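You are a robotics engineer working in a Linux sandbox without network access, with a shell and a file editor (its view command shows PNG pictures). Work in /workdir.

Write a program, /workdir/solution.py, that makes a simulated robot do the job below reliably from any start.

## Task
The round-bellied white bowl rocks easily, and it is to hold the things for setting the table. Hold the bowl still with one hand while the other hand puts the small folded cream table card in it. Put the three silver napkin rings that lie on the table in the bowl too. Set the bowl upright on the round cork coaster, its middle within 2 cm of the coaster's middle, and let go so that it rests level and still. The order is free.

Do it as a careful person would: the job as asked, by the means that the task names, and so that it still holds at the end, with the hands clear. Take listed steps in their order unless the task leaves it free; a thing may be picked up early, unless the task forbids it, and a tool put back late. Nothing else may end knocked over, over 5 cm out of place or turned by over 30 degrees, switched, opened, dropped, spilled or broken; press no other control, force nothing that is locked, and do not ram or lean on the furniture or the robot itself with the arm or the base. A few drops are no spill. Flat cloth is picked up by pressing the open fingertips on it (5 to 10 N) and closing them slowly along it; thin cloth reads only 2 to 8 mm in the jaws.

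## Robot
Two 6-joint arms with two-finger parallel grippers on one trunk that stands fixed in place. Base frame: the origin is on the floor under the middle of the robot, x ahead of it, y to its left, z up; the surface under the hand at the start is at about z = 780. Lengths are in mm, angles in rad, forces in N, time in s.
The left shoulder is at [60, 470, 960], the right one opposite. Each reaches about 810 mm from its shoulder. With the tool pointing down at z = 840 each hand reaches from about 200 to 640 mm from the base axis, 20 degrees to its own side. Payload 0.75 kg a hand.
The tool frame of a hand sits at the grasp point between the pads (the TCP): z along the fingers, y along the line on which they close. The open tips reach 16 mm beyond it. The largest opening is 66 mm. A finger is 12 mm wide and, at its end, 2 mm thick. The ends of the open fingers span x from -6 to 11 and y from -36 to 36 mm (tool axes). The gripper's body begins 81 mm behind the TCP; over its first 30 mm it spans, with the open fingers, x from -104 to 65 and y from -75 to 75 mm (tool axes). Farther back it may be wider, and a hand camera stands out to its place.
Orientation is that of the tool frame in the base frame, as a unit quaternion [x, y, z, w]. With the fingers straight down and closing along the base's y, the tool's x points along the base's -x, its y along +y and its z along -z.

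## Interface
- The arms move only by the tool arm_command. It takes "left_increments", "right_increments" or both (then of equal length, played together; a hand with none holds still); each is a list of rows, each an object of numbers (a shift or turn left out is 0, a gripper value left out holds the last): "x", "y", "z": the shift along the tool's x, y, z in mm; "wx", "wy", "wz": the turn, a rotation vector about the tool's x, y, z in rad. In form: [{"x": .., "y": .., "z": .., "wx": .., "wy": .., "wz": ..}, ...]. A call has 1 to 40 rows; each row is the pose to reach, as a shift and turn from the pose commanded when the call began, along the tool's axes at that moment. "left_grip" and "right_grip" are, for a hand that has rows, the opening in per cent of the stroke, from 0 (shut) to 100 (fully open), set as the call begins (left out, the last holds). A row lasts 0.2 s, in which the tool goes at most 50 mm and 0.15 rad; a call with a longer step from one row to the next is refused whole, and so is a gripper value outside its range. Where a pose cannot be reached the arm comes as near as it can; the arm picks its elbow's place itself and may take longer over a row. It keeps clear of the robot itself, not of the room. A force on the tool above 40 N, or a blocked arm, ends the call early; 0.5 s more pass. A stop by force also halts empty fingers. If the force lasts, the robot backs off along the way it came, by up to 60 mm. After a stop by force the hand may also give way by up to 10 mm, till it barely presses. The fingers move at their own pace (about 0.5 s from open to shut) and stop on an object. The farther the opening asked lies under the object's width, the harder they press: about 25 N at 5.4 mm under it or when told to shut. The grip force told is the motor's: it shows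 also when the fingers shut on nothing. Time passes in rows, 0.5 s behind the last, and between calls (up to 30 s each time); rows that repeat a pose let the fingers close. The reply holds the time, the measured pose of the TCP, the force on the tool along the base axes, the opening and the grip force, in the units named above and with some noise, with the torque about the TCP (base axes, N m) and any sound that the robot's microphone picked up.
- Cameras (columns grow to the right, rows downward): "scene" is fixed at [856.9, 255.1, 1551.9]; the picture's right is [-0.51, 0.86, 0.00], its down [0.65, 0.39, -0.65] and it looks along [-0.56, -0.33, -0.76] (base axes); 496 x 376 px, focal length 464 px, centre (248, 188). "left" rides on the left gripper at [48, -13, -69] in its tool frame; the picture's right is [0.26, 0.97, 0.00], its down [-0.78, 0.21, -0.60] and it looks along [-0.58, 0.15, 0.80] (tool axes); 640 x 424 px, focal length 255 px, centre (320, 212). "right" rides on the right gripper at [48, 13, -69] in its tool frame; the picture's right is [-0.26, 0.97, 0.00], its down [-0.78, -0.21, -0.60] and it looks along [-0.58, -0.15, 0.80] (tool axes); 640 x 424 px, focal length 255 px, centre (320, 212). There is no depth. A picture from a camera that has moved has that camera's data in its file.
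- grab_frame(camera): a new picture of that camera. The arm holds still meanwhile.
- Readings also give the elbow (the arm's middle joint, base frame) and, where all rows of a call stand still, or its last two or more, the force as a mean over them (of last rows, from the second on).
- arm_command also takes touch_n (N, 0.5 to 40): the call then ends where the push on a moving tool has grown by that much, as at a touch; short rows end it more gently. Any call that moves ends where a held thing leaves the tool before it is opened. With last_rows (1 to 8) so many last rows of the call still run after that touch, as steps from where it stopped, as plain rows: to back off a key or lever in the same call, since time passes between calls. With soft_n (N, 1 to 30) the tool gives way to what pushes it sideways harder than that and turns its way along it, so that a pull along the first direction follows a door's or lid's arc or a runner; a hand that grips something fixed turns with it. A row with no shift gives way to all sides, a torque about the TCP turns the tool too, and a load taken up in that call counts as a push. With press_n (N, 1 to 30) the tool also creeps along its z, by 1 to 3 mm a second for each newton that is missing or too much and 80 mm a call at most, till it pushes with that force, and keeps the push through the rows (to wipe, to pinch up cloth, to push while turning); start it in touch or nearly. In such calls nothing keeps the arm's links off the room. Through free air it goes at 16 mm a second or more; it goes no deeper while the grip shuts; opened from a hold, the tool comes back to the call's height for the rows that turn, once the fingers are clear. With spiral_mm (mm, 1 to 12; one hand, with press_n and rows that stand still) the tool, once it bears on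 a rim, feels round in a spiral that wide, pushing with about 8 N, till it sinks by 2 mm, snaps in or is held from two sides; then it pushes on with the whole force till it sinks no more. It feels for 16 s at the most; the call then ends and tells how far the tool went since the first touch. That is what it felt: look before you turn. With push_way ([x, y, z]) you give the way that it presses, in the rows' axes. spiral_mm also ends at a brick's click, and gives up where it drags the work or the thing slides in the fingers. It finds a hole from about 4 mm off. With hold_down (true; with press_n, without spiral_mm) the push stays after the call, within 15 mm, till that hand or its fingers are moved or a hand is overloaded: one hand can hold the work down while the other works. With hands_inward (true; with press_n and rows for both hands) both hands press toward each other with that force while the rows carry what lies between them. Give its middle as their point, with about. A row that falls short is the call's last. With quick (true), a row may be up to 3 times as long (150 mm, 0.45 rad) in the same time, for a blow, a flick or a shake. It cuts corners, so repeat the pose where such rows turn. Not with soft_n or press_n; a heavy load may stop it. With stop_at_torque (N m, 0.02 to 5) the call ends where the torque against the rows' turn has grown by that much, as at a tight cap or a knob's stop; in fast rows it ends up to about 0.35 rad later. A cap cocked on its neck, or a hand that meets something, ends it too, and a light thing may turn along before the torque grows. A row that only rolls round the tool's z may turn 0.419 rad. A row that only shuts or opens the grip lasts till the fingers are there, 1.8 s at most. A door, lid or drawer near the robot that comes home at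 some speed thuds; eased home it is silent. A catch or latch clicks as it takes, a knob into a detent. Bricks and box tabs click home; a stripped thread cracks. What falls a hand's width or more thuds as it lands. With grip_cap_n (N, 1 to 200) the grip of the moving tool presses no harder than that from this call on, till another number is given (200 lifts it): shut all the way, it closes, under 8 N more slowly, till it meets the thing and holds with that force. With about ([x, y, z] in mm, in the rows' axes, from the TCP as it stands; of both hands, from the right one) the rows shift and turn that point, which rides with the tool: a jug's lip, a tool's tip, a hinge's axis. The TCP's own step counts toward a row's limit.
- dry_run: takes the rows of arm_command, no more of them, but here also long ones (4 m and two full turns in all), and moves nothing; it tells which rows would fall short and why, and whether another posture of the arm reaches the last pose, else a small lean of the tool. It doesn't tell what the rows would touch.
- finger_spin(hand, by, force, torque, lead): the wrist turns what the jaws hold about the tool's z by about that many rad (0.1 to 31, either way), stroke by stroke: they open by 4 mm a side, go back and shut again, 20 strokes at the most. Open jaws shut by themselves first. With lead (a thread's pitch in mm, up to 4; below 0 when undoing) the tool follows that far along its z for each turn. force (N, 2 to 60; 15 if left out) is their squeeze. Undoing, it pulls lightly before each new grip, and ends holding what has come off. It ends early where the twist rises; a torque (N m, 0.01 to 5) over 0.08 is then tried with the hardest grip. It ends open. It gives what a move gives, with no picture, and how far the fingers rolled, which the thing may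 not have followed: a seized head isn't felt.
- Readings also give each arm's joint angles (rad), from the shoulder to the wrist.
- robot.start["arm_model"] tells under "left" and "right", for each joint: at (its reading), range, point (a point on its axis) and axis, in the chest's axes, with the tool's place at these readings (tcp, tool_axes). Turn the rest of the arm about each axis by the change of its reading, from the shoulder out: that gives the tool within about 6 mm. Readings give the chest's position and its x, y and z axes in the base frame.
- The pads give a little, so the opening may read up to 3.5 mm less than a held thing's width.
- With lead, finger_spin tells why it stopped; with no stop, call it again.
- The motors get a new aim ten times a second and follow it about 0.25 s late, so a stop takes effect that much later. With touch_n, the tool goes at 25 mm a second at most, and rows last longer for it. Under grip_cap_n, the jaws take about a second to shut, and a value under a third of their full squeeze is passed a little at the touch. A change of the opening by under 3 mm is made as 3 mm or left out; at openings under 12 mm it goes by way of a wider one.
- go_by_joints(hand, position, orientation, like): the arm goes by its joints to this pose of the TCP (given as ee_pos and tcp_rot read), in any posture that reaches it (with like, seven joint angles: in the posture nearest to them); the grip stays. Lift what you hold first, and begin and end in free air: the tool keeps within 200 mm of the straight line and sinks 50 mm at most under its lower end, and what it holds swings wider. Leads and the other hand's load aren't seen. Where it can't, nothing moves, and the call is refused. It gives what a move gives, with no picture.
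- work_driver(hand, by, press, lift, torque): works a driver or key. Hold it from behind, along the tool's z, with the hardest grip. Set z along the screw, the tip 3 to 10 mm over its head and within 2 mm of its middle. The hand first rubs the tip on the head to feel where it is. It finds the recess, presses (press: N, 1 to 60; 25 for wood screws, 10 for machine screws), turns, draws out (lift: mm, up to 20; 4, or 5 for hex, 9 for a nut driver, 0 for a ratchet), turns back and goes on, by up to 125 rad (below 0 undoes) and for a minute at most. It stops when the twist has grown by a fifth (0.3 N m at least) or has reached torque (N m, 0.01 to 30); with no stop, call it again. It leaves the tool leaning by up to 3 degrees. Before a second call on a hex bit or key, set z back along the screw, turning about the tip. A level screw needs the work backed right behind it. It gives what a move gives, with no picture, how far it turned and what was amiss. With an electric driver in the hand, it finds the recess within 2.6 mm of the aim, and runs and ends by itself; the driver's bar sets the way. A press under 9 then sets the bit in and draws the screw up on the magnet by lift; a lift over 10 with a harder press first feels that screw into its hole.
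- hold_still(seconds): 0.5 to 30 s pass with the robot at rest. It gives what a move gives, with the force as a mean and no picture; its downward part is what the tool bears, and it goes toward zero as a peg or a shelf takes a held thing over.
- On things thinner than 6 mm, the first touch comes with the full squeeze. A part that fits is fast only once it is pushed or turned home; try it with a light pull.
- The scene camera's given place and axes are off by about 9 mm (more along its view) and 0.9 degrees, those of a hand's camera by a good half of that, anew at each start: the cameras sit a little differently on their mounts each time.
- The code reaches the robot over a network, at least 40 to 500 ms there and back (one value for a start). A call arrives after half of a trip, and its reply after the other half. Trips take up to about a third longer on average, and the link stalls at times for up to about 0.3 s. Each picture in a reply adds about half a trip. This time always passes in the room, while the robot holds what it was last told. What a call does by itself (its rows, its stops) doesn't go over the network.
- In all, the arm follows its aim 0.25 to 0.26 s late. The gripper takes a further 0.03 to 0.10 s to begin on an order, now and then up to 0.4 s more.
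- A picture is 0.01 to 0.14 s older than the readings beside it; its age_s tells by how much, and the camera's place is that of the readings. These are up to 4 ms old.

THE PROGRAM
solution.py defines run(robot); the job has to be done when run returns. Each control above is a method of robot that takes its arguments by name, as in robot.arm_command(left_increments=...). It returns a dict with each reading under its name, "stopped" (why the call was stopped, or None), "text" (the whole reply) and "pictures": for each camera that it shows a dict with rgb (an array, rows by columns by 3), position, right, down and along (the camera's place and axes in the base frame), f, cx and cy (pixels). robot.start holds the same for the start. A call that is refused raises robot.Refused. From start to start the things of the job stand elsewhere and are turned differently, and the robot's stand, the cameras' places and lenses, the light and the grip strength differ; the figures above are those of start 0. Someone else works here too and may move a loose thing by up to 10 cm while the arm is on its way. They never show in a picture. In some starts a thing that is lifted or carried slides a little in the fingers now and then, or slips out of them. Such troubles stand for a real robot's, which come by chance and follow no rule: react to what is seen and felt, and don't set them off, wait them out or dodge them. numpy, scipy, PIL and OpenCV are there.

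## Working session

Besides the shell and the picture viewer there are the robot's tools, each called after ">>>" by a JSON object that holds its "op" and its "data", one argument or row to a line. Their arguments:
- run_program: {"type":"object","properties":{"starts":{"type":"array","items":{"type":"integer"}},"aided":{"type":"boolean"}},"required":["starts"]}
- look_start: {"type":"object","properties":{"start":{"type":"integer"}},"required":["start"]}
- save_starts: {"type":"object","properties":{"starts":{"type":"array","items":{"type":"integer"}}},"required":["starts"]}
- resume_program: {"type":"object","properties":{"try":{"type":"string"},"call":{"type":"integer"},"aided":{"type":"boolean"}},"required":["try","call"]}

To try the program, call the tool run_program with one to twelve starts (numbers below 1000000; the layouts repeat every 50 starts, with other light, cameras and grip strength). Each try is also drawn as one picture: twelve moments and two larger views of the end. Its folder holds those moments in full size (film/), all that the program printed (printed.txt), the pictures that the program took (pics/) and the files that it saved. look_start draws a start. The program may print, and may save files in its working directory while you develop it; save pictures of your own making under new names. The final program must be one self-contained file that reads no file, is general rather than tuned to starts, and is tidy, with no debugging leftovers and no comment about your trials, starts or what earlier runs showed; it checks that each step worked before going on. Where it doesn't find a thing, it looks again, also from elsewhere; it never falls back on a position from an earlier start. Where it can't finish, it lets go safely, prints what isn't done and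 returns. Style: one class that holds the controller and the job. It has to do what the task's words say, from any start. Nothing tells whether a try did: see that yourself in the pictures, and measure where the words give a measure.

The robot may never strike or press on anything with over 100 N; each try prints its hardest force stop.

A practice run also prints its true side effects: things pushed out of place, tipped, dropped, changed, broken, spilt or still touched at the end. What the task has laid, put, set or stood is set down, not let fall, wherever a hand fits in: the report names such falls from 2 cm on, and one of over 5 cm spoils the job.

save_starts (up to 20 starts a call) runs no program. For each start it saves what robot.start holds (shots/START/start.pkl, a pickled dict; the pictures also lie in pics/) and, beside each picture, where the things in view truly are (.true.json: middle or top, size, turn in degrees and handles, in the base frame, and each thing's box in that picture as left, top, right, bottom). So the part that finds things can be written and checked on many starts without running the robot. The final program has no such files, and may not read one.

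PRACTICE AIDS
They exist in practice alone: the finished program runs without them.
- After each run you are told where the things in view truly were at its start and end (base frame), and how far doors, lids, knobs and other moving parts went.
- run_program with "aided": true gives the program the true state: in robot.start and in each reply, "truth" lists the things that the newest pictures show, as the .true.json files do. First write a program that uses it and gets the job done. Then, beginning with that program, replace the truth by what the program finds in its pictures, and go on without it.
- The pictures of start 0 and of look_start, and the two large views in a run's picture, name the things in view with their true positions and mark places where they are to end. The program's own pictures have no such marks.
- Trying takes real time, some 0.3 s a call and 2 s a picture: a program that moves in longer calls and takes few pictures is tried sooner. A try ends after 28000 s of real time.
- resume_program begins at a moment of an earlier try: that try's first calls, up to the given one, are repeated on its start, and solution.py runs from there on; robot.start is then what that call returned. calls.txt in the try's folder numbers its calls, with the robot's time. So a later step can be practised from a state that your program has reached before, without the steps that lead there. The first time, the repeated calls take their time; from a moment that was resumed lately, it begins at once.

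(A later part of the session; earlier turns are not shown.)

```bash
cd /workdir; wc -l sol/*.py; cat sol/d_job.py
```

```text
  156 sol/a_head.py
  103 sol/b_shapes.py
  260 sol/c_vision.py
  748 sol/d_job.py
 1267 total


# ---------------------------------------------------------------- the robot and the job

class BowlFiller:
    """Runs both arms and does the job. A step that doesn't work out raises RuntimeError."""

    def __init__(self, robot):
        self.robot, self.reading = robot, robot.start
        self.left, self.right = self.hands = [
            SimpleNamespace(name=name, shoulder=shoulder, aim=self.read(name), lean=np.zeros(3), rise=0.0,
                            mount=(np.zeros(3), np.eye(3)), load=None, grasp=None, width=0.0, view=None)
            for name, shoulder in SHOULDER.items()]
        self.bowl = self.coaster = self.card = self.station = self.scene = None
        self.loose = []  # rings and card that are not in the bowl yet
        self.lost = []  # those that are nowhere to be seen
        self.slots = list(RING_SLOTS)  # those still free
        self.placed = self.finished = False  # the bowl was set on the coaster, and seen to stand there
        self.setbacks = 0  # mishaps since the last step that worked
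        self.random = np.random.default_rng(0)

    # ------------------------------------------------------------ moving

    def read(self, name):
        return pose(self.reading[name + "_ee_pos"], Rotation.from_quat(self.reading[name + "_tcp_rot"]).as_matrix())

    def opening(self, hand):
        return self.reading[hand.name + "_opening"]

    def where(self, hand):
        """The hand's pose: its reading, put right by the lean and height that its camera has shown."""
        read = self.read(hand.name)
        return pose(read[:3, 3] + hand.rise * UP, turn(hand.lean) @ read[:3, :3])

    def roll(self, hand, frames):
        """How far tool poses are turned from the arm's own plane."""
        return wrap(lean_and_yaw(frames[..., :3, :3])[1] - bearing(frames[..., :3, 3] - hand.shoulder))

    def stretch(self, hand, frames):
        return np.linalg.norm(backed(frames, WRIST)[..., :3, 3] - hand.shoulder, axis=-1)

    def bend(self, hand, frames):
        """The angle by which the fingers point below the forearm."""
        wrist = backed(frames, WRIST)[..., :3, 3] - hand.shoulder
        forearm = (np.arctan2(wrist[..., 2], apart(wrist, 0))
                   - np.arccos(np.minimum(self.stretch(hand, frames) / ARM, 1)))
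        fingers = frames[..., :3, 2]
        return wrap(forearm - np.arctan2(fingers[..., 2], (fingers * heading(bearing(wrist))).sum(-1)))

    def way(self, hand, start, end, step=35.0, angle=0.1):
        """Poses from start to end that don't wind up the wrist."""
        ends = np.array([start, end])
        leans = lean_and_yaw(ends[:, :3, :3])[0]
        yaws = bearing(ends[:, :3, 3] - hand.shoulder) + self.roll(hand, ends)
        swing = np.hypot(np.linalg.norm(leans[1] - leans[0]), yaws[1] - yaws[0])
        count = int(max(np.linalg.norm(end[:3, 3] - start[:3, 3]) / step, swing / angle)) + 1
        places, leans, yaws = (np.linspace(a, b, count + 1)[1:] for a, b in (ends[:, :3, 3], leans, yaws))
        return pose(places, turn(leans) @ pointing_down(yaws))

    def command(self, hand, frames, grip=None, **options):
        """Send a hand through poses, given as its readings are, and check that all went well."""
        if grip is not None:
            options[hand.name + "_grip"] = grip
        for first in range(0, len(frames), 40):
            part = frames[first:first + 40]
            options[hand.name + "_increments"] = [
                dict(zip(("x", "y", "z", "wx", "wy", "wz"), map(float, (*step[:3, 3], *turn_of(step[:3, :3])))))
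                for step in np.linalg.inv(hand.aim) @ part]
            self.reading = self.robot.arm_command(**options)
            hand.aim = part[-1]
            trouble = self.reading["stopped"] or ("out of reach" if "out of reach" in self.reading["text"] else None)
            if trouble:
                hand.aim = self.read(hand.name)
            for each in self.hands:
                if each.load is not None:
                    self.check_load(each, each is hand and "left the tool" in str(trouble))
            if trouble:
                raise RuntimeError(f"the {hand.name} hand stopped: {trouble}")

    def check_load(self, hand, gone):
        """Notice a load that has left the fingers, or a bowl that has slid until they hold only its lip."""
        thing, gone = hand.load, gone or not self.holds(hand)
        slid = thing is self.bowl and self.opening(hand) < LIP_OPENING <= hand.width
        hand.width = self.opening(hand)
        if gone or slid:
            below = self.where(hand) @ np.linalg.inv(hand.grasp)
            thing.place, thing.axes, thing.sure = on_table(below[:3, 3]), turn(bearing(below[:3, 0]) * UP), False
            thing.may_lie = thing is not self.bowl
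            hand.load, hand.grasp = None if gone else thing, backed(hand.grasp, LIP_SLIDE)
            raise RuntimeError(f"the {thing.kind} {'slipped out of' if gone else 'slid in'} the {hand.name} hand")

    def move(self, hand, goal, step=35.0, corrections=0, grip=None):
        """Go straight to a pose, or through a stack of them. Each correction adds what the soft arm trails by."""
        goals = pose(goal[..., :3, 3] - hand.rise * UP, turn(-hand.lean) @ goal[..., :3, :3]).reshape(-1, 4, 4)
        pace = (min(step, 25), 0.08) if hand.load is not None else (step, 0.11)
        for attempt in range(max(corrections, 1)):
            aims, read = goals[-1:] if attempt else goals, self.read(hand.name)
            if attempt and np.linalg.norm(read[:3, 3] - goals[-1, :3, 3]) < 2.5:
                break
            if corrections:
                trail = np.clip(hand.aim[:3, 3] - read[:3, 3], -25, 25)
                aims = pose(aims[:, :3, 3] + trail, hand.aim[:3, :3] @ read[:3, :3].T @ aims[:, :3, :3])
            wrists = backed(aims, WRIST)[:, :3, 3] - hand.shoulder
            aims = shifted(aims, wrists * np.minimum((ARM - 9) / self.stretch(hand, aims) - 1, 0)[:, None])
            legs = [self.way(hand, start, end, *pace) for start, end in zip([hand.aim, *aims], aims)]
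            self.command(hand, np.concatenate([*legs, aims[-1:]]), grip)

    def set_grip(self, hand, grip, force=200):
        """Open or shut the fingers, and stand still until they are there."""
        self.command(hand, np.array([hand.aim] * 5), grip, grip_cap_n=force)

    def holds(self, hand):
        low, high = handling(hand.load).holding
        return low < self.opening(hand) < high

    # ------------------------------------------------------------ planning

    def obstacles(self, but=()):
        return [thing for thing in (self.bowl, self.coaster, *self.loose) if not any(thing is other for other in but)]

    def room(self, hand, frames, opening, but=()):
        """The clearance of a hand and its load in each of the poses."""
        shape = hand_points(opening)
        points = carried(frames, shape)
        x, y, z = np.moveaxis(points, -1, 0)
        back = max([DECOR_EDGE] + [thing.place[0] + 45 for thing in self.loose])
        gaps = [z[:, shape[:, 2] < -20] - TABLE, np.maximum(x - PLATFORM_EDGE, z - PLATFORM_TOP),
                np.maximum(back - x, z - DECOR_TOP)]
        if hand.load is not None:
            points = np.hstack([points, carried(frames @ np.linalg.inv(hand.grasp), body(hand.load))])
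        gaps += [gap(thing, points) for thing in self.obstacles([*but, hand.load])]
        return np.hstack(gaps).min(1)

    def strain(self, hand, frames, opening, but=()):
        """What speaks against each of the poses and the way into it; infinite where it can't be done."""
        stretch, roll = self.stretch(hand, frames), abs(self.roll(hand, frames))
        able = ((stretch < FULL_REACH) & (roll < ROLL_LIMIT) & (self.bend(hand, frames) > LEAST_BEND)
                & (self.bend(hand, backed(frames, 115)) < MOST_BEND))
        strain = np.full(len(frames), np.inf)
        if able.any():
            room = np.min([self.room(hand, backed(frames[able], by), opening, but) for by in (0, 35, 75)], 0)
            strain[able] = np.where(room > 2, 2.0 * np.maximum(25 - room, 0), np.inf)
        strain += self.random.uniform(0, 6 * self.setbacks, len(frames))  # after a mishap, try another way
        return strain + 0.6 * np.maximum(stretch - EASY_REACH, 0) + 0.08 * roll / DEG

    def within_reach(self, hand, target, anchor, axes):
        """The pose that puts anchor (tool frame) on target, leaning no more than the reach demands."""
        outward = bearing(target - hand.shoulder)
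        for angle in np.arange(0, 50, 2) * DEG:
            leant = leaning(outward, -angle) @ axes
            frame = pose(target - leant @ anchor, leant)
            if self.stretch(hand, frame) < EASY_REACH + 5:
                break
        return frame

    def at_height(self, hand, frame, height):
        """A pose lifted to a height, and drawn in as far as the reach demands."""
        frame = shifted(frame, (height - frame[2, 3]) * UP)
        inward = -heading(bearing(frame[:3, 3] - hand.shoulder))
        return shifted(frame, max(self.stretch(hand, frame) - FULL_REACH + 8, 0) * inward)

    def travel(self, hand, goal, grip=None):
        """Go up, across at the lowest clear height, and down to a pose."""
        start = self.where(hand)
        needed = 10 if hand.load is not None else 25
        lowest = min(start[2, 3], goal[2, 3])
        for height in np.arange(lowest, 1060, 15):
            high = [self.at_height(hand, frame, max(height, frame[2, 3])) for frame in (start, goal)]
            frames = shifted(self.way(hand, *high, 15.0), -SAG * UP)
            if self.room(hand, frames, self.opening(hand) if grip is None else 66).min() > needed:
                break
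        if high[0][2, 3] > start[2, 3] + 3:
            self.move(hand, high[0])
        self.move(hand, high[1], grip=grip)
        if high[1][2, 3] > goal[2, 3] + 3:
            self.move(hand, goal)

    def park(self, hand):
        place = np.array([290, 0.9 * hand.shoulder[1], 1000])
        if np.linalg.norm(self.where(hand)[:3, 3] - place) > 40:
            self.travel(hand, pose(place, pointing_down(bearing(place - hand.shoulder))))

    def make_way_for(self, hand):
        for other in self.hands:
            if other is not hand and other.load is None:
                self.park(other)

    # ------------------------------------------------------------ looking

    def picture(self, camera):
        return self.robot.grab_frame(camera=camera)["pictures"][camera]

    def calibrate(self, hand):
        """Find how the camera really sits on the hand from where it sees the fingertips."""
        view, tool = make_view(self.picture(hand.name)), self.read(hand.name)
        outline = [part @ tool[:3, :3].T for part in finger_outline(self.opening(hand))]
        places = patch(tool[:3, 3], 14, 1, np.arange(-16, 17, 2))
        best = places[rate(view, outline, finger_edge, places).argmax()]
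        fit = refine(view, outline, finger_edge, best, best, [6, 6, 6, 0.008, 0.008, 0.008])
        if fit.quality < 0.7:
            return False
        shift = tool[:3, 3] + fit.turn.T @ (view.place - fit.place) - view.place
        hand.mount = view.axes.T @ shift, view.axes.T @ fit.turn.T @ view.axes
        return True

    def hand_view(self, hand):
        """A picture from a hand, with its fingers and its load blanked out."""
        view, tool = make_view(self.picture(hand.name)), self.where(hand)
        view.place, view.axes = view.place + view.axes @ hand.mount[0] + hand.rise * UP, view.axes @ hand.mount[1]
        self.tilt_view(view, tool[:3, 3], hand.lean)
        for side in (-1, 1):
            mask(view, carried(tool, finger_points(self.opening(hand), side)))
        view.table = table_colour(view)
        if hand.load is not None:
            for part in card_corners(hand.load.lying)[LEAVES] if hand.load is self.card else [body(hand.load)]:
                mask(view, carried(tool @ np.linalg.inv(hand.grasp), part), 4)
        hand.view = view
        return view

    @staticmethod
    def tilt_view(view, pivot, lean):
        view.place, view.axes = pivot + turn(lean) @ (view.place - pivot), turn(lean) @ view.axes

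    def adopt(self, hand, view, thing, fit):
        """Take over a fit. Things stand level on the table, so any tilt or height in it is the hand's."""
        lean, tcp = np.cross(fit.axes[:, 2], UP), self.where(hand)[:3, 3]
        place = tcp + turn(lean) @ (fit.place - tcp)
        rise = thing.place[2] - place[2]
        self.tilt_view(view, tcp, lean)
        view.place = view.place + rise * UP
        hand.lean, hand.rise = hand.lean + lean, hand.rise + rise
        if thing is self.bowl and apart(thing.place, self.coaster.place) < COASTER_RADIUS:  # one covers the other
            self.coaster.place = on_table(self.coaster.place + place - thing.place)
        thing.place, thing.axes = place + rise * UP, turn(bearing(fit.axes[:, 0]) * UP)

    def spot(self, view, thing, reach, spin, least, guess=None):
        """A convincing fit of a thing near its place, not on top of another thing, or None."""
        others = [other for other in self.obstacles([thing, self.coaster, self.left.load]) if other.sure]

        def allowed(places):
            inside = (places[:, :2] > TABLE_CORNERS[0]) & (places[:, :2] < TABLE_CORNERS[1])
            free = [gap(other, places) > 10 for other in others if thing.kind != "coaster"]
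            return np.all([inside.all(1), *free], 0)

        fit = seek(view, guess or thing, reach, spin, allowed)
        bar = (PLAUSIBLE if thing.sure and reach <= 40 else CONVINCING)[thing.kind]
        return fit if fit and fit.quality > bar and fit.seen > least and allowed(fit.place[None])[0] else None

    def sight(self, hand, thing, reach):
        """Look whether a thing is within reach of where it should be, and note its exact place."""
        view = self.hand_view(hand)
        spin = 10 * DEG * (thing.kind == "card")
        fit = self.spot(view, thing, reach, spin, 0.4 if thing.kind in ("ring", "card") else 0.18)
        if fit is None or (thing is self.bowl and hand.load is None and fit.quality < CLEAR_RIM):
            return False
        self.adopt(hand, view, thing, fit)
        return True

    def check(self, hand, thing, reach):
        """Sight a thing, or give up the step."""
        if not self.sight(hand, thing, reach):
            thing.sure = False
            raise RuntimeError(f"the {thing.kind} is not where it was")

    def scene_places(self, kind, count):
        """Where the scene camera shows things of a kind, the likeliest first, with their scores."""
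        view = self.scene
        (x0, y0), (x1, y1) = TABLE_CORNERS
        step = 2.5 if kind == "ring" else 4
        places = grid(np.arange(x0, x1, step), np.arange(y0, y1, step), [TABLE])
        if kind in ("ring", "card"):
            places = places[apart(places, self.bowl.place) > BOWL_RADIUS + 15]
< truncated lines 278-458 >
...= shifted(frames, thing.place)
        stroke = (last - first)[:3, 3]
        thing.place, thing.sure, thing.may_lie = on_table(thing.place + 0.7 * stroke), False, True
        self.move(hand, backed(first, 100), grip=36)
        self.move(hand, backed(first, 20), 15)
        self.move(hand, first, 8, 1)
        self.move(hand, last, 8, 1)
        self.move(hand, shifted(self.where(hand), 12 * UP - 0.2 * stroke), 15)
        self.move(hand, backed(self.where(hand), 90), 15)

    # ------------------------------------------------------------ the job

    def in_the_way(self, thing, station):
        """Whether a thing hinders the bowl on its way to a station, or the hands at work there."""
        track = np.linspace(self.bowl.place, station, 12)
        if gap(thing, track).min() < BOWL_RADIUS + (22 if thing.kind == "ring" else 28):
            return True
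        return thing.kind == "card" and (thing.place[1] < station[1] + 100 or apart(thing.place, station) < 135)

    def choose_station(self):
        """Where the bowl is filled: in easy reach of both hands, with the least to clear away."""
        places = [place for place in [self.bowl.place, *grid(range(350, 401, 10), range(-70, 31, 10), [TABLE])]
                  if 530 < apart(place, self.left.shoulder) < 600 and 340 < place[0] < 405 and place[1] < 31]

        def effort(place):
            clearing = sum((2 if thing.kind == "card" else 1) * self.in_the_way(thing, place) for thing in self.loose)
            return (clearing + 10 * (apart(place, self.coaster.place) < 100) + (place is not self.bowl.place)
                    + apart(place, [360, -15, TABLE]) / 200)

        return min(places, key=effort)

    def put_aside(self, hand):
        """Set a ring or the card down on the nearest free place in easy reach."""
        thing, here = hand.load, self.where(hand)[:3, 3]
        places = grid(range(320, 561, 15), range(-260, 341, 15), [TABLE])
        yaws = bearing(places - hand.shoulder) - lean_and_yaw(hand.grasp[:3, :3])[1]
        frames = pose(places, turn(np.outer(yaws, UP)))
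        costs = (self.strain(hand, frames @ hand.grasp, 66) + 0.15 * apart(places, here)
                 + np.maximum(apart(places, hand.shoulder) - 555, 0))
        for i in np.argsort(costs)[:np.isfinite(costs).sum()]:
            trial = moved(thing, places[i], frames[i, :3, :3])
            near = [gap(other, carried(frames[i], body(thing))).min() for other in self.obstacles([thing])]
            if min(near) > 35 and not self.in_the_way(trial, self.station):
                self.set_down(hand, frames[i])
                return self.withdraw(hand)
        raise RuntimeError(f"there is no free place for the {thing.kind}")

    def clear_away(self, thing):
        """Move a ring or the card out of the way of the bowl and the hands."""
        hand = self.take(thing)
        self.lift(hand)
        self.put_aside(hand)

    def held_side(self, place):
        """Where the right hand holds the bowl at a station: about opposite the left hand's way in."""
        return bearing(place - self.left.shoulder) - 12 * DEG

    def bring_bowl(self, bowl):
        """Move the bowl to the station."""
        hand = self.take(bowl)
        self.lift(hand)
        empty = len(self.slots) == len(RING_SLOTS)
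        yaw = self.held_side(self.station) - empty * bearing(hand.grasp[:3, 3])
        self.set_down(hand, pose(self.station, turn(yaw * UP)))
        self.withdraw(hand)

    def slot_place(self, slot):
        return self.bowl.place + slot.radius * heading(slot.side + bearing(self.bowl.axes[:, 0])) + slot.height * UP

    def tick_off(self, thing, slot=None):
        """Strike a thing from the loose ones, and the slot that it fills from the free ones."""
        self.loose = [other for other in self.loose if other is not thing]
        if slot is not None:
            self.slots.remove(slot)

    def beside_bowl(self, hand, frame, middle):
        """A pose shifted to where the load's middle is over the open table and the bowl shows past it."""
        here, load = self.where(hand)[:3, 3], carried(frame, [middle])[0]
        sides = lean_and_yaw(frame[:3, :3])[1] + np.array([-115, -48, 48, 115]) * DEG
        places = self.bowl.place - 120 * heading(sides)
        frames = shifted(frame, (places - load) * [1, 1, 0])
        costs = (self.strain(hand, frames, 46) + 0.2 * apart(places, here)
                 + np.maximum(PLATFORM_EDGE + 115 - places[:, 0], 0))
        return frames[costs.argmin()]

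    def put_ring(self, ring):
        """Take a ring and lower it into a slot in the bowl, or first bring it nearer if it can't lean right."""
        hand = self.take(ring)
        self.lift(hand)
        slot, axes, amiss = self.ring_drop(hand, hand.grasp)
        if amiss > slot.slack + 3 * DEG:
            return self.put_aside(hand)
        outward = self.slot_place(slot) - self.bowl.place - slot.height * UP
        middle = carried(np.linalg.inv(hand.grasp), body(ring)).mean(0)
        axes = self.within_reach(hand, self.bowl.place + outward + 100 * UP, middle, axes)[:3, :3]

        def over_slot(heights):
            return pose(self.bowl.place + outward + np.multiply.outer(heights, UP) - axes @ middle, axes)

        self.travel(hand, self.beside_bowl(hand, over_slot(BOWL_HEIGHT + 50), middle))
        self.check(hand, self.bowl, 40)
        self.move(hand, over_slot([BOWL_HEIGHT + 50, slot.height + 28]), 18)
        self.check(hand, self.bowl, 20)
        self.move(hand, over_slot(slot.height + 25 * amiss + 4 * ring.lying), 7, 2)
        ring.place, ring.sure = self.bowl.place, False
        self.let_go(hand, 115 * UP - 0.4 * outward)
        self.check(hand, self.bowl, 25)
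        if not shows_ring(hand.view, self.slot_place(slot)):
            raise RuntimeError("the ring doesn't show in the bowl")
        self.tick_off(ring, slot)

    def put_card(self, card):
        """The right hand holds the bowl while the left one lays the card in, rolled onto its side."""
        self.take(self.bowl)
        hand = self.take(card)
        self.lift(hand)
        side = bearing(self.bowl.axes[:, 0])
        middle = carried(np.linalg.inv(hand.grasp), [body(card)[:, 2].max() / 2 * UP])[0]
        roll = -50 * DEG if card.lying and hand.grasp[1, 1] < 0 else 50 * DEG  # the free leaf goes underneath
        axes = leaning(side + np.pi / 2, roll) @ pointing_down(side) @ pitched(20 * DEG)

        def at(points):
            return pose(self.bowl.place + np.array(points) @ turn(side * UP).T - axes @ middle, axes)

        self.travel(hand, at(CARD_LOOKS[0]))
        sightings = int(self.sight(hand, self.bowl, 40))
        for look in CARD_LOOKS[1:]:
            if sightings < 2:
                self.move(hand, at(look), 12)
                sightings += self.sight(hand, self.bowl, 15 if sightings else 40)
        if not sightings:
            raise RuntimeError("the bowl can't be seen past the card")
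        self.move(hand, at(CARD_ENTRY), 16)
        self.move(hand, at(CARD_REST), 10, 2)
        card.place, card.sure = self.bowl.place, False
        self.let_go(hand, -110 * axes[:, 2])
        self.set_grip(hand, 100)
        self.sight(hand, self.bowl, 25)
        if not shows_card(hand.view, self.bowl):
            raise RuntimeError("the card doesn't show in the bowl")
        self.tick_off(card)

    def set_on_coaster(self):
        """Carry the bowl to the coaster, stopping beside it for a look, and let go."""
        self.park(self.left)
        hand = self.right if self.right.load is not None else self.take(self.bowl)
        self.lift(hand)
        sides = np.arange(-200, 0, 5) * DEG
        turns = turn(np.outer(sides - bearing(hand.grasp[:3, 3]), UP))

        def short_by(distance, height):
            return pose(self.coaster.place + (COASTER_HEIGHT + height) * UP - distance * heading(sides), turns)

        above = handling(self.bowl).lift
        costs = sum(self.strain(hand, frames @ hand.grasp, 30, [self.coaster])
                    for frames in (short_by(0, 0), short_by(55, above)))
        costs += 0.15 * abs(wrap(bearing(turns[..., 0]) - bearing(self.bowl.axes[:, 0]))) / DEG
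        rim = carried(short_by(55, above), body(self.bowl))[..., 0]
        costs += np.maximum(rim.max(1) - DECOR_EDGE + 25, 0) + np.maximum(PLATFORM_EDGE + 25 - rim.min(1), 0)
        best = costs.argmin()
        if not np.isfinite(costs[best]):
            raise RuntimeError("the bowl can't be brought over the coaster")
        for distance, reach in (55, 35), (38, 15):
            self.travel(hand, short_by(distance, above)[best] @ hand.grasp)
            self.check(hand, self.coaster, reach)
        self.set_down(hand, short_by(0, 0)[best])
        self.placed = True
        self.withdraw(hand)

    def inspect(self):
        """Look from the side, where the coaster shows, whether the bowl is on its middle; in doubt, twice."""
        hand, yaws = self.right, np.arange(-180, 180, 15) * DEG
        frames = pose(self.bowl.place + 140 * UP - 125 * heading(yaws), pointing_down(yaws) @ pitched(32 * DEG))
        costs = self.strain(hand, frames, 66) + 0.5 * np.maximum(NEAR_REACH - self.stretch(hand, frames), 0)
        offsets = []
        for i in peaks(frames[:, :3, 3], 1 / (1 + costs), 4, 70):
            self.travel(hand, frames[i], grip=100)
            if self.sight(hand, self.bowl, 40):
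                place = coaster_under(hand.view, self.bowl)
                offsets += [] if place is None else [place - self.bowl.place]
                self.placed = self.coaster.sure = bool(offsets)
            if offsets and (apart(offsets[-1], 0) < CENTRED or len(offsets) == 2):
                break
        if not offsets:
            self.bowl.sure = False
            raise RuntimeError("the bowl doesn't show on the coaster")
        self.coaster.place = on_table(self.bowl.place + np.mean(offsets, 0))
        return apart(self.coaster.place, self.bowl.place) < CENTRED

    def track_down(self, thing):
        """Find a thing whose place is in doubt. What was last near the bowl may be in it or under it."""
        near = apart(thing.place, self.bowl.place) < BOWL_RADIUS + 20
        if thing is self.coaster and near and not self.loose:
            self.bring_bowl(self.bowl)
        if thing.kind in ("bowl", "coaster"):
            if not self.find(thing):
                raise RuntimeError(f"the {thing.kind} is nowhere to be seen")
            return
        slots = self.slots if near and thing.kind == "ring" else [None]
        if near and self.look_round(self.bowl, self.bowl.place):
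            view = self.right.view
            for slot in slots:
                if shows_ring(view, self.slot_place(slot)) if slot else shows_card(view, self.bowl):
                    return self.tick_off(thing, slot)
        if not self.find(thing):
            self.lost.append(thing)
            self.tick_off(thing, slots[0])

    def next_step(self):
        """Do what is due: bowl to the station, rings in, card in, bowl on the coaster."""
        for thing in self.obstacles():
            if not thing.sure:
                self.track_down(thing)
        if not self.loose:
            if not self.placed:
                self.set_on_coaster()
            self.placed = self.finished = self.inspect()
            return
        if self.station is None:
            self.station = self.choose_station()
        if len(self.slots) == len(RING_SLOTS):
            self.bowl.axes = turn(self.held_side(self.station) * UP)
        hindering = [thing for thing in self.loose if self.in_the_way(thing, self.station)]
        rings = [thing for thing in self.loose if thing.kind == "ring"]
        if apart(self.bowl.place, self.station) > 22:
            step, due = (self.clear_away, hindering) if hindering else (self.bring_bowl, [self.bowl])
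        elif rings:
            step, due = self.put_ring, [ring for ring in rings if not ring.lying] or rings
        else:
            step, due = self.clear_away if hindering else self.put_card, [self.card]
        strains = [self.best_grip(thing)[2] for thing in due]
        thing = due[np.argmin(strains)]
        if thing is not self.bowl and not np.isfinite(min(strains)):
            step = self.nudge
        step(thing)

    def free_hands(self):
        """After a mishap: get clear, and put what is still held back where it came from."""
        for hand in self.hands:
            here = self.where(hand)
            if hand.load is None and here[2, 3] < 930:
                self.set_grip(hand, max(self.opening(hand) / 0.66 - 1, 55))
                self.move(hand, backed(here, 95), 15)
            elif hand.load is not None:
                if hand.load is not self.bowl and apart(here[:3, 3], self.bowl.place) < BOWL_RADIUS:
                    self.move(hand, backed(here, 70), 15)
                home = frame_of(hand.load)
                near = self.coaster.sure and apart(self.bowl.place, self.coaster.place) < BOWL_RADIUS + 20
                if hand.load is self.bowl and near:
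                    home[:3, 3] = self.coaster.place + COASTER_HEIGHT * UP  # on its edge the bowl would tip
                    self.placed = not self.loose
                if here[2, 3] > (home @ hand.grasp)[2, 3] + 8:
                    self.set_down(hand, home)
                hand.load.sure = False
                self.withdraw(hand)

    def attempt(self, *steps):
        """Do some steps in turn, and keep count of the mishaps."""
        try:
            for step in steps:
                step()
            self.setbacks = 0
        except (RuntimeError, self.robot.Refused) as trouble:
            print(f"Mishap: {trouble}.")
            self.setbacks += 1

    def get_ready(self):
        self.survey()
        for hand in self.hands:
            if not self.calibrate(hand):
                self.park(hand)
                self.calibrate(hand)

    def get_clear(self):
        for hand in self.hands:
            self.park(hand)

    def run(self):
        """Do the job, trying again after mishaps; end with the hands clear and tell how it went."""
        self.attempt(self.get_ready)
        for _ in range(MOST_STEPS):
            if self.finished or self.setbacks >= MOST_SETBACKS:
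                break
            self.attempt(*[self.free_hands] * bool(self.setbacks), self.next_step)
        for _ in range(MOST_SETBACKS):
            self.attempt(*[self.free_hands] * (not self.finished), self.get_clear)
            if not self.setbacks:
                break
        undone = [f"a {thing.kind} is not in the bowl" for thing in self.loose]
        undone += [f"a {thing.kind} was lost from sight" for thing in self.lost]
        undone += ["the bowl was not seen on the middle of the coaster"] * (not self.finished)
        print(f"Not done: {'; '.join(undone)}." if undone else "Done: the filled bowl stands on the coaster.")


def run(robot):
    BowlFiller(robot).run()
```

```bash
cd /workdir; sed -n 275,462p sol/d_job.py
```

```text
            if not len(places):
                return []
            outlines = [card_outline(view, np.array([380, 80, TABLE]), card_corners(False) @ turn(yaw * UP).T, 5)
                        for yaw in np.arange(0, 180, 10) * DEG]
            scores = np.max([rate(view, outline, card_edge, places) for outline in outlines], 0)
        else:
            outline, edge = {"bowl": (circle(BOWL_RADIUS, BOWL_HEIGHT - 2, 48), bowl_edge),
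                             "coaster": (circle(COASTER_RADIUS, COASTER_HEIGHT, 36), coaster_edge),
                             "ring": (circle(RING_RADIUS - 1.5, RING_HEIGHT, 20), far_ring_edge)}[kind]
            scores = rate(view, outline, edge, places)
        return [(places[i], scores[i]) for i in peaks(places, scores, count, 36 if kind == "ring" else 70)]

    def scene_view(self, picture=None):
        """Take over a picture of the scene camera, or a new one with the arms out of the way."""
        if picture is None:
            for hand in self.hands:
                self.park(hand)
            picture = self.picture("scene")
        self.scene = make_view(picture)
        self.scene.table = table_colour(self.scene)

    def hand_for(self, place):
        return min(self.hands, key=lambda hand: apart(place, hand.shoulder))

    def look_round(self, thing, place, twist=0.0):
        """Search for a thing from above a place; other things in view are noted too."""
        hand = {"bowl": self.right, "coaster": self.right, "card": self.left}.get(thing.kind, self.hand_for(place))
        if apart(place, hand.shoulder) > 720 or hand.load is not None:
            hand = self.hand_for(place)
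        self.make_way_for(hand)
        axes = pointing_down(bearing(place - hand.shoulder) + twist)
        self.travel(hand, self.within_reach(hand, place + 25 * UP, [-40, 0, 185], axes), grip=100)
        view, fits = self.hand_view(hand), []
        if thing.kind in ("ring", "card") and self.bowl.sure:  # what is in the bowl doesn't count
            mask(view, carried(frame_of(self.bowl), body(self.bowl)))
        for lying in (False, True) if thing.may_lie else (False,):
            spin = (np.pi if lying else np.pi / 2) * (thing.kind == "card")
            guess = make_thing(thing.kind, place, bearing(thing.axes[:, 0]), lying)
            near = thing.kind == "ring" and self.spot(view, thing, 50, spin, 0.5, guess)  # rings look alike
            fit = near or self.spot(view, thing, 135, spin, 0.5, guess)
            if fit is not None:
                fits.append((fit.quality - (LYING_DOUBT[thing.kind] if lying else 0), lying, fit))
        if not fits:
            return False
        _, thing.lying, fit = max(fits, key=lambda entry: entry[0])
        self.adopt(hand, view, thing, fit)
        thing.sure = True
        for other in self.obstacles():
            if not other.sure and apart(other.place, place) < 200:
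                fit = self.spot(view, other, 45, np.pi / 2 * (other.kind == "card"), 0.85)
                if fit is not None:
                    self.adopt(hand, view, other, fit)
                    other.sure = True
        return True

    def find(self, thing):
        """Look for a thing at its last place, then where the scene camera suggests, then all over."""
        last = thing.place
        if self.look_round(thing, last) or self.look_round(thing, last, 70 * DEG):
            return True
        self.scene_view()
        known = [other for other in self.obstacles([thing]) if other.sure]
        hints = [place for place, _ in self.scene_places(thing.kind, 5)
                 if all(apart(place, other.place) > 50 for other in known)]
        sweep = grid([320, 500], np.arange(-420, 421, 168), [TABLE])
        sweep = sweep[np.argsort(apart(sweep, last))]
        return any(self.look_round(thing, place) for place in [*hints[:3], *sweep])

    def survey(self):
        """Find everything roughly in the scene camera's first picture."""
        self.scene_view(self.robot.start["pictures"]["scene"])

        def things(kind, count):  # the search for one that doesn't show begins in the middle of the table
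            places = [place for place, _ in self.scene_places(kind, count)]
            places += [on_table(np.mean(TABLE_CORNERS, 0))] * (count - len(places))
            return [make_thing(kind, place) for place in places]

        (self.bowl,) = things("bowl", 1)
        (self.coaster,), (self.card,) = things("coaster", 1), things("card", 1)
        self.loose = things("ring", 3) + [self.card]

    # ------------------------------------------------------------ handling

    def ring_drop(self, hand, grasp):
        """The best free slot for a ring in this grasp: the slot, the tool's axes and the lean that is amiss."""
        pitch, options = np.arcsin(-grasp[2, 0]), []
        for slot in self.slots[:1] if len(self.slots) == len(RING_SLOTS) else self.slots:
            side = slot.side + bearing(self.bowl.axes[:, 0])
            inward = abs(wrap(side - bearing(self.bowl.place - hand.shoulder))) > 80 * DEG
            wanted = pitch - slot.lean if inward else pitch + slot.lean
            used = np.clip(wanted, 0, slot.lean)
            options.append((slot, pointing_down(side + np.pi * inward) @ pitched(used), abs(wanted - used)))
        return min(options, key=lambda option: option[2])

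    def best_grip(self, thing, shift=0.0):
        """The hand, the pose in the thing's frame and the strain of the easiest way to take a thing."""
        frames, dislike = grips(thing)
        poses = shifted(frame_of(thing) @ frames, shift)
        if thing is self.bowl and len(self.slots) < len(RING_SLOTS):  # keep away from the leaning rings
            sides = bearing(frames[:, :3, 3]) / DEG
            dislike = np.where((sides < 5) & (sides > -155), abs(sides), np.inf)
        options = []
        for hand in {"bowl": [self.right], "card": [self.left]}.get(thing.kind, self.hands):
            costs = dislike + self.strain(hand, poses, handling(thing).wide * 0.66, [thing])
            for i in np.flatnonzero(np.isfinite(costs)) if thing.kind == "ring" else ():
                slot, _, amiss = self.ring_drop(hand, frames[i])
                costs[i] += 0.5 * min(amiss, slot.slack) / DEG + 25 * (amiss > slot.slack)
            options.append((hand, frames[costs.argmin()], costs.min()))
        return min(options, key=lambda option: option[2])

    def take(self, thing):
        """Close in on a thing, looking on the way, and grip it."""
        hand, grasp, strain = self.best_grip(thing)
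        if not np.isfinite(strain):
            thing.sure = False
            raise RuntimeError(f"no hand can get at the {thing.kind}")
        self.make_way_for(hand)
        self.travel(hand, backed(frame_of(thing) @ grasp, 115), grip=handling(thing).wide)
        self.move(hand, backed(frame_of(thing) @ grasp, 80))
        self.check(hand, thing, 35)
        self.move(hand, backed(frame_of(thing) @ grasp, 35), 15, 1)
        self.check(hand, thing, 15)
        self.move(hand, frame_of(thing) @ grasp, 10, 2)
        self.set_grip(hand, 0, 3 if thing.kind == "card" else 200)
        grasp = np.linalg.inv(frame_of(thing)) @ self.where(hand)
        if thing.kind != "bowl" and not thing.lying:  # the fingers have centred it
            grasp = shifted(grasp, -grasp[:3, 1] * (grasp[:3, 1] @ (grasp[:3, 3] - 25 * UP)))
        hand.load, hand.grasp, hand.width = thing, grasp, self.opening(hand)
        if not self.holds(hand):
            hand.load, thing.sure = None, False
            raise RuntimeError(f"the {hand.name} hand missed the {thing.kind}")
        return hand

    def lift(self, hand):
        self.move(hand, shifted(self.where(hand), handling(hand.load).lift * UP), 12)

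    def let_go(self, hand, retreat):
        thing, hand.load = hand.load, None
        self.set_grip(hand, handling(thing).loose)
        self.move(hand, shifted(self.where(hand), retreat), 15)

    def set_down(self, hand, frame):
        """Carry the load low to a frame on the table and rest it there, still holding."""
        thing, goal = hand.load, frame @ hand.grasp
        if apart(goal[:3, 3], self.where(hand)[:3, 3]) > 12:
            self.travel(hand, shifted(goal, handling(thing).lift * UP))
        self.move(hand, shifted(goal, 15 * UP), 10)
        self.move(hand, shifted(goal, -2 * UP), 6, 2)
        thing.place, thing.axes = frame[:3, 3], frame[:3, :3]

    def withdraw(self, hand):
        self.let_go(hand, -95 * self.where(hand)[:3, 2])

    def best_push(self, thing):
        """The hand, its first and last pose from the thing's place, and the cost of the most helpful push."""
        points, options = body(thing) @ thing.axes.T, []
        for way in heading(np.arange(0, 360, 15) * DEG):
            end, back = thing.place + NUDGE * way, (points @ way).min()
            gaps = [gap(other, end + points).min() for other in self.obstacles([thing])]
            hindrance = 2 * apart(end, OPEN_TABLE) + min(self.best_grip(thing, NUDGE * way)[2], 300)
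            if min(gaps) < 5 or end[0] < max(PLATFORM_EDGE + 80, min(thing.place[0], PLATFORM_EDGE + 120)):
                hindrance = np.inf
            tips = thing.place + 10 * UP + np.outer([back - 32, back - 10 + NUDGE], way)
            for hand, axes in product(self.hands, pointing_down(bearing(way) + np.array([0, np.pi]))):
                frames = np.array([self.within_reach(hand, tip, [PAD_X, 0, TIP_Z], axes) for tip in tips])
                strain = self.strain(hand, frames[:1], 25)[0] + self.strain(hand, frames[1:], 25, [thing])[0]
                options.append((hand, shifted(frames, -thing.place), hindrance + strain))
        return min(options, key=lambda option: option[2])

    def nudge(self, thing):
        """Push a ring or the card that can't be gripped where it is a little way, with two fingertips."""
        hand, frames, cost = self.best_push(thing)
        thing.sure = np.isfinite(cost)
        if not thing.sure:
            raise RuntimeError(f"no hand can get at the {thing.kind}")
        self.make_way_for(hand)
        self.travel(hand, backed(shifted(frames[1], thing.place), 115), grip=100)
        self.check(hand, thing, 35)
        first, last = shifted(frames, thing.place)
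        stroke = (last - first)[:3, 3]
        thing.place, thing.sure, thing.may_lie = on_table(thing.place + 0.7 * stroke), False, True
        self.move(hand, backed(first, 100), grip=36)
        self.move(hand, backed(first, 20), 15)
        self.move(hand, first, 8, 1)
        self.move(hand, last, 8, 1)
        self.move(hand, shifted(self.where(hand), 12 * UP - 0.2 * stroke), 15)
        self.move(hand, backed(self.where(hand), 90), 15)
```

```bash
cd /workdir; cat sol/a_head.py sol/b_shapes.py
```

```text
"""Fill the white bowl with three napkin rings and the table card, and set it on the coaster.

Lengths are in mm and angles in rad. The scene camera tells roughly where things are; each grasp
and set-down is aimed by fitting the thing's outline in the picture of the hand that does it.
"""
from itertools import product
from types import SimpleNamespace

import cv2
import numpy as np
from scipy.spatial.transform import Rotation

UP = np.array([0.0, 0.0, 1.0])
DEG = np.pi / 180
TABLE = 780.0
SHOULDER = {"left": np.array([60.0, 470.0, 960.0]), "right": np.array([60.0, -470.0, 960.0])}
ARM, WRIST = 606.0, 200.0  # from the shoulder to the wrist's centre when stretched, and on to the TCP
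PAD_X, TIP_Z = 2.5, 16.0  # middle of the pads and end of the fingers, in the tool frame

# A thing's place is the middle of its foot.
RING_RADIUS, RING_HEIGHT = 23.0, 28.0
CARD_LENGTH, CARD_WIDTH, CARD_HEIGHT = 90.0, 46.0, 55.0
LEAVES = np.array([[0, 1, 2, 3], [0, 1, 4, 5]])  # of the card, as indices of its corners
BOWL_RADIUS, BOWL_HEIGHT = 75.0, 68.0
BOWL_PROFILE = (32, 0), (57, 20), (68, 40), (75, 68)  # radius and height
COASTER_RADIUS, COASTER_HEIGHT = 50.0, 6.0
PLATFORM_EDGE, PLATFORM_TOP = 195.0, 855.0  # the robot's stand
DECOR_EDGE, DECOR_TOP = 640.0, 990.0  # tall things stand along the back of the table
OPEN_TABLE = np.array([390.0, 260.0, TABLE])  # where a thing can be gripped whichever way it is turned
TABLE_CORNERS = (205.0, -580.0), (700.0, 480.0)  # where things are looked for

NEAR_REACH, EASY_REACH, FULL_REACH = 330.0, 560.0, 588.0  # of the wrist, from the shoulder
ROLL_LIMIT = 2.4
LEAST_BEND, MOST_BEND = 0.29, 2.1  # of the wrist, which can't pass through straight
SAG = 16.0  # how far a hand may hang under its command
NUDGE = 70.0  # how far a thing is pushed at a time
CENTRED = 13.0  # how far off the coaster's middle the bowl may seem to be
MOST_STEPS, MOST_SETBACKS = 45, 8

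# Per kind of thing: the grip's opening on the way in and to let go (per cent), what it reads when
# it holds (mm), and the lift for carrying.
HANDLING = {
    "ring": SimpleNamespace(wide=100, loose=80, holding=(36, 50), lift=35),
    "lying ring": SimpleNamespace(wide=100, loose=95, holding=(23, 57), lift=35),
    "card": SimpleNamespace(wide=70, loose=55, holding=(9, 34), lift=35),
    "lying card": SimpleNamespace(wide=58, loose=35, holding=(-2, 28), lift=35),
    "bowl": SimpleNamespace(wide=55, loose=42, holding=(1.8, 17), lift=42),
}
LIP_OPENING, LIP_SLIDE = 5.0, 20.0  # a grip that reads less has only the bowl's lip, so much farther out
# The least quality of a fit: in a search, and at the very place where the thing is expected.
CONVINCING = {"ring": 0.56, "card": 0.52, "bowl": 0.5, "coaster": 0.5}
PLAUSIBLE = {"ring": 0.45, "card": 0.38, "bowl": 0.3, "coaster": 0.45}
CLEAR_RIM = 0.62  # for the bowl, when no load is in the way
LYING_DOUBT = {"ring": 0.3, "card": 0.05}  # how much better than standing a thing must fit to count as lying
# One ring stands on the bowl's floor; two lean on the opposite wall, which leaves a hollow for the
# card. Bearing from the held side of the bowl, the ring's middle, its inward lean and the slack in that.
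RING_SLOTS = (SimpleNamespace(side=-90 * DEG, radius=11, height=25, lean=0.0, slack=19 * DEG),
              SimpleNamespace(side=40 * DEG, radius=35, height=45, lean=22 * DEG, slack=12 * DEG),
              SimpleNamespace(side=136 * DEG, radius=35, height=45, lean=22 * DEG, slack=12 * DEG))
# The card's way in under the holding hand, from the bowl's foot: towards that hand, across and up.
CARD_LOOKS = (-90, 145, 132), (-70, 118, 126), (-55, 5, 130)
CARD_ENTRY = (-55, 5, 130), (-32, -12, 109), (-10, -12, 97)
CARD_REST = (0, -12, 76)


# ---------------------------------------------------------------- geometry

def turn(vector):
    return Rotation.from_rotvec(vector).as_matrix()


def turn_of(matrix):
    return Rotation.from_matrix(matrix).as_rotvec()


def heading(angle):
    return np.stack([np.cos(angle), np.sin(angle), 0.0 * angle], -1)


def bearing(vector):
    return np.arctan2(vector[..., 1], vector[..., 0])


def wrap(angle):
    return (angle + np.pi) % (2 * np.pi) - np.pi


def apart(a, b):
    """Distance between places as seen from above."""
    return np.linalg.norm((np.asarray(a) - b)[..., :2], axis=-1)


def on_table(place):
    return np.array([place[0], place[1], TABLE])


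def leaning(towards, angle):
    """The turn that leans an upright thing by angle towards a bearing."""
    return turn(angle * np.cross(UP, heading(towards)))


def pointing_down(yaw):
    """Tool axes with the fingers down; the hand's camera looks ahead along yaw."""
    return turn(np.multiply.outer(yaw, UP)) @ np.diag([-1.0, 1.0, -1.0])


def lean_and_yaw(axes):
    """Split tool axes into a level turn and the yaw of pointing_down."""
    across = np.cross(-UP, axes[..., 2])
    lean = across / np.sinc(np.arccos(np.clip(-axes[..., 2:, 2], -1, 1)) / np.pi)
    return lean, bearing(-(turn(-lean) @ axes)[..., 0])


def pitched(angle):
    """The turn, in its own axes, that points a tool further ahead."""
    return turn(np.multiply.outer(angle, [0.0, -1.0, 0.0]))


def pose(place, axes):
    """A place and axes as a 4 x 4 matrix, or a stack of them."""
    place, axes = np.asarray(place, float), np.asarray(axes, float)
    matrix = np.zeros(np.broadcast_shapes(place.shape[:-1], axes.shape[:-2]) + (4, 4))
    matrix[..., :3, 3], matrix[..., :3, :3], matrix[..., 3, 3] = place, axes, 1
    return matrix


def shifted(frame, by):
    return pose(frame[..., :3, 3] + by, frame[..., :3, :3])


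def backed(frame, by):
    """A tool pose drawn back along the fingers."""
    return shifted(frame, -by * frame[..., :3, 2])


def carried(frame, points):
    """Points given in a frame, or in each of a stack of frames, as seen from outside."""
    return np.asarray(points) @ np.swapaxes(frame[..., :3, :3], -1, -2) + frame[..., None, :3, 3]


def grid(xs, ys, zs):
    return np.stack(np.meshgrid(xs, ys, zs, indexing="ij"), -1).reshape(-1, 3).astype(float)


def patch(centre, reach, step, heights=(0,)):
    """Places on a grid round centre."""
    span = np.arange(-(reach // step), reach // step + 1) * step
    offsets = grid(span, span, heights)
    return centre + offsets[apart(offsets, 0) <= reach]


def circle(radius, height, count=72):
    """Points and tangents of a level circle."""
    angles = np.arange(count) * 2 * np.pi / count
    cos, sin, zero = np.cos(angles), np.sin(angles), np.zeros(count)
    return np.c_[radius * cos, radius * sin, zero + height], np.c_[-sin, cos, zero]


# ---------------------------------------------------------------- shapes

def make_thing(kind, place, yaw=0.0, lying=False):
    """A thing on the table. It is sure once a hand's camera has seen it, and may lie once it can have toppled."""
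    return SimpleNamespace(kind=kind, place=np.array(place, float), axes=turn(yaw * UP), lying=lying,
                           may_lie=kind == "card", sure=False)


def card_corners(lying):
    """The two ends of the fold, then the free corners of each leaf; the fold runs along x."""
    x, y = CARD_LENGTH / 2, CARD_WIDTH / 2
    corners = np.array([[-x, 0, CARD_HEIGHT], [x, 0, CARD_HEIGHT],
                        [x, y, 0], [-x, y, 0], [x, -y, 0], [-x, -y, 0]])
    if lying:
        corners = corners @ turn([np.pi / 2 + np.arctan2(y, CARD_HEIGHT), 0, 0]).T
        corners -= [0, corners[:, 1].min() / 2 + corners[:, 1].max() / 2, corners[:, 2].min()]
    return corners


def body(thing):
    """Points on a thing's surface, in its own frame."""
    if thing.kind == "card":
        corners = card_corners(thing.lying)
        return np.vstack([corners * [share, 1, 1] for share in (1, 0.5, 0)])
    profile = {"bowl": BOWL_PROFILE, "coaster": ((COASTER_RADIUS, 0), (COASTER_RADIUS, COASTER_HEIGHT)),
               "ring": ((RING_RADIUS, 0), (RING_RADIUS, 2 * RING_RADIUS if thing.lying else RING_HEIGHT))}
    return np.vstack([circle(radius, height, 16)[0] for radius, height in profile[thing.kind]])


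def gap(thing, points):
    """How far points are from the box or cylinder round a thing."""
    local, shape = (points - thing.place) @ thing.axes, body(thing)
    if thing.kind == "card":
        beyond = abs(local) - abs(shape).max(0)
    else:
        beyond = np.stack([apart(local, 0) - apart(shape, 0).max(), local[..., 2] - shape[:, 2].max()], -1)
    return np.linalg.norm(np.maximum(beyond, 0), axis=-1)


def finger_points(opening, side):
    """Corners of a finger's cross-sections from its tip to the rail, in the tool frame."""
    return np.array([[x, side * (opening / 2 + y), TIP_Z - d] for d in (0, 15, 30, 45, 60, 86)
                     for x in (8.3 + 0.21 * d, -1.4 - 0.35 * d) for y in (0.07 * d, min(2.2 + 0.42 * d, 30))])


def hand_points(opening):
    """Points on a hand's surface, in the tool frame."""
    rail = grid([-33, 0, 33], np.arange(-75, 76, 25), [-70, -100])
    camera = grid([45, 66], [-32, 0, 32], [-62, -82])
    motor = grid([-104, -77, -50], [-22, 22], [-92, -140])
    wrist = grid([-35, 35], [-40, 40], [-160, -230])
    return np.vstack([finger_points(opening, -1), finger_points(opening, 1), rail, camera, motor, wrist])


def finger_outline(opening):
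    """The edges of both fingertips as the hand's camera sees them, in the tool frame."""
    points, tangents = [], []
    for side in (-1, 1):
        y = side * (opening / 2 + 0.1)
        for start, way, steps, sense in (
                ([8.34, y + 2.2 * side, 15.84], [0.208, 0.419 * side, -1], range(3, 31, 3), side),
                ([8.34, y, 15.84], [-1, 0, 0], (3, 5, 7), -side),
                ([-1.41, y, 15.84], [-0.349, 0.094 * side, -1], range(3, 31, 3), -side)):
            points += [start + step * np.array(way) for step in steps]
            tangents += [sense * np.array(way)] * len(steps)
    return np.array(points), np.array(tangents)


def moved(thing, place=None, axes=None):
    """A copy of a thing with another place or turn."""
    return SimpleNamespace(kind=thing.kind, lying=thing.lying, place=thing.place if place is None else place,
                           axes=thing.axes if axes is None else axes)


def handling(thing):
    return HANDLING["lying " * thing.lying + thing.kind]


def frame_of(thing):
    return pose(thing.place, thing.axes)


def grips(thing):
    """The tool poses in which a thing can be taken, in its own frame, and what speaks against each."""
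    if thing.kind == "bowl":
        sides = np.arange(-180, 180, 10) * DEG
        axes = pointing_down(sides + np.pi / 2) @ turn([-14 * DEG, 0, 0])
        rim = (BOWL_RADIUS - 2) * heading(sides) + (BOWL_HEIGHT - 1) * UP
        return pose(rim - axes @ [PAD_X, 0, TIP_Z - 26], axes), np.zeros(len(sides))
    if thing.kind == "card" and thing.lying:  # by the faces of the leaf that stands up
        yaw, steeper, pitch = grid([0, 180], range(5, 21, 5), (0, 10, 20, 30, 40)).T * DEG
        fold, edge = card_corners(True)[[0, 3]] * [0, 1, 1]
        axes = turn(np.outer(steeper - 45 * DEG, [1, 0, 0])) @ pointing_down(yaw) @ pitched(pitch)
        dislike = (steeper + 0.05 * yaw + abs(pitch - 20 * DEG)) / DEG
        return pose(0.15 * fold + 0.85 * edge - 20 * heading(yaw), axes), dislike
    if thing.kind == "card":  # squarely across the fold, or the wedge slips out
        yaws = np.array([0, np.pi])
        return pose((CARD_HEIGHT - 12) * UP - 20 * heading(yaws), pointing_down(yaws) @ pitched(20 * DEG)), 0 * yaws
    yaw, pitch, side = grid(range(0, 360, 15), range(0, 46, 5), (-8, 0, 8)).T * DEG
    axes = pointing_down(yaw) @ turn(np.c_[side, -pitch, 0 * yaw])
    return pose(21 * UP - axes @ [PAD_X, 0, TIP_Z - 7], axes), (0.2 * pitch + abs(side)) / DEG
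```

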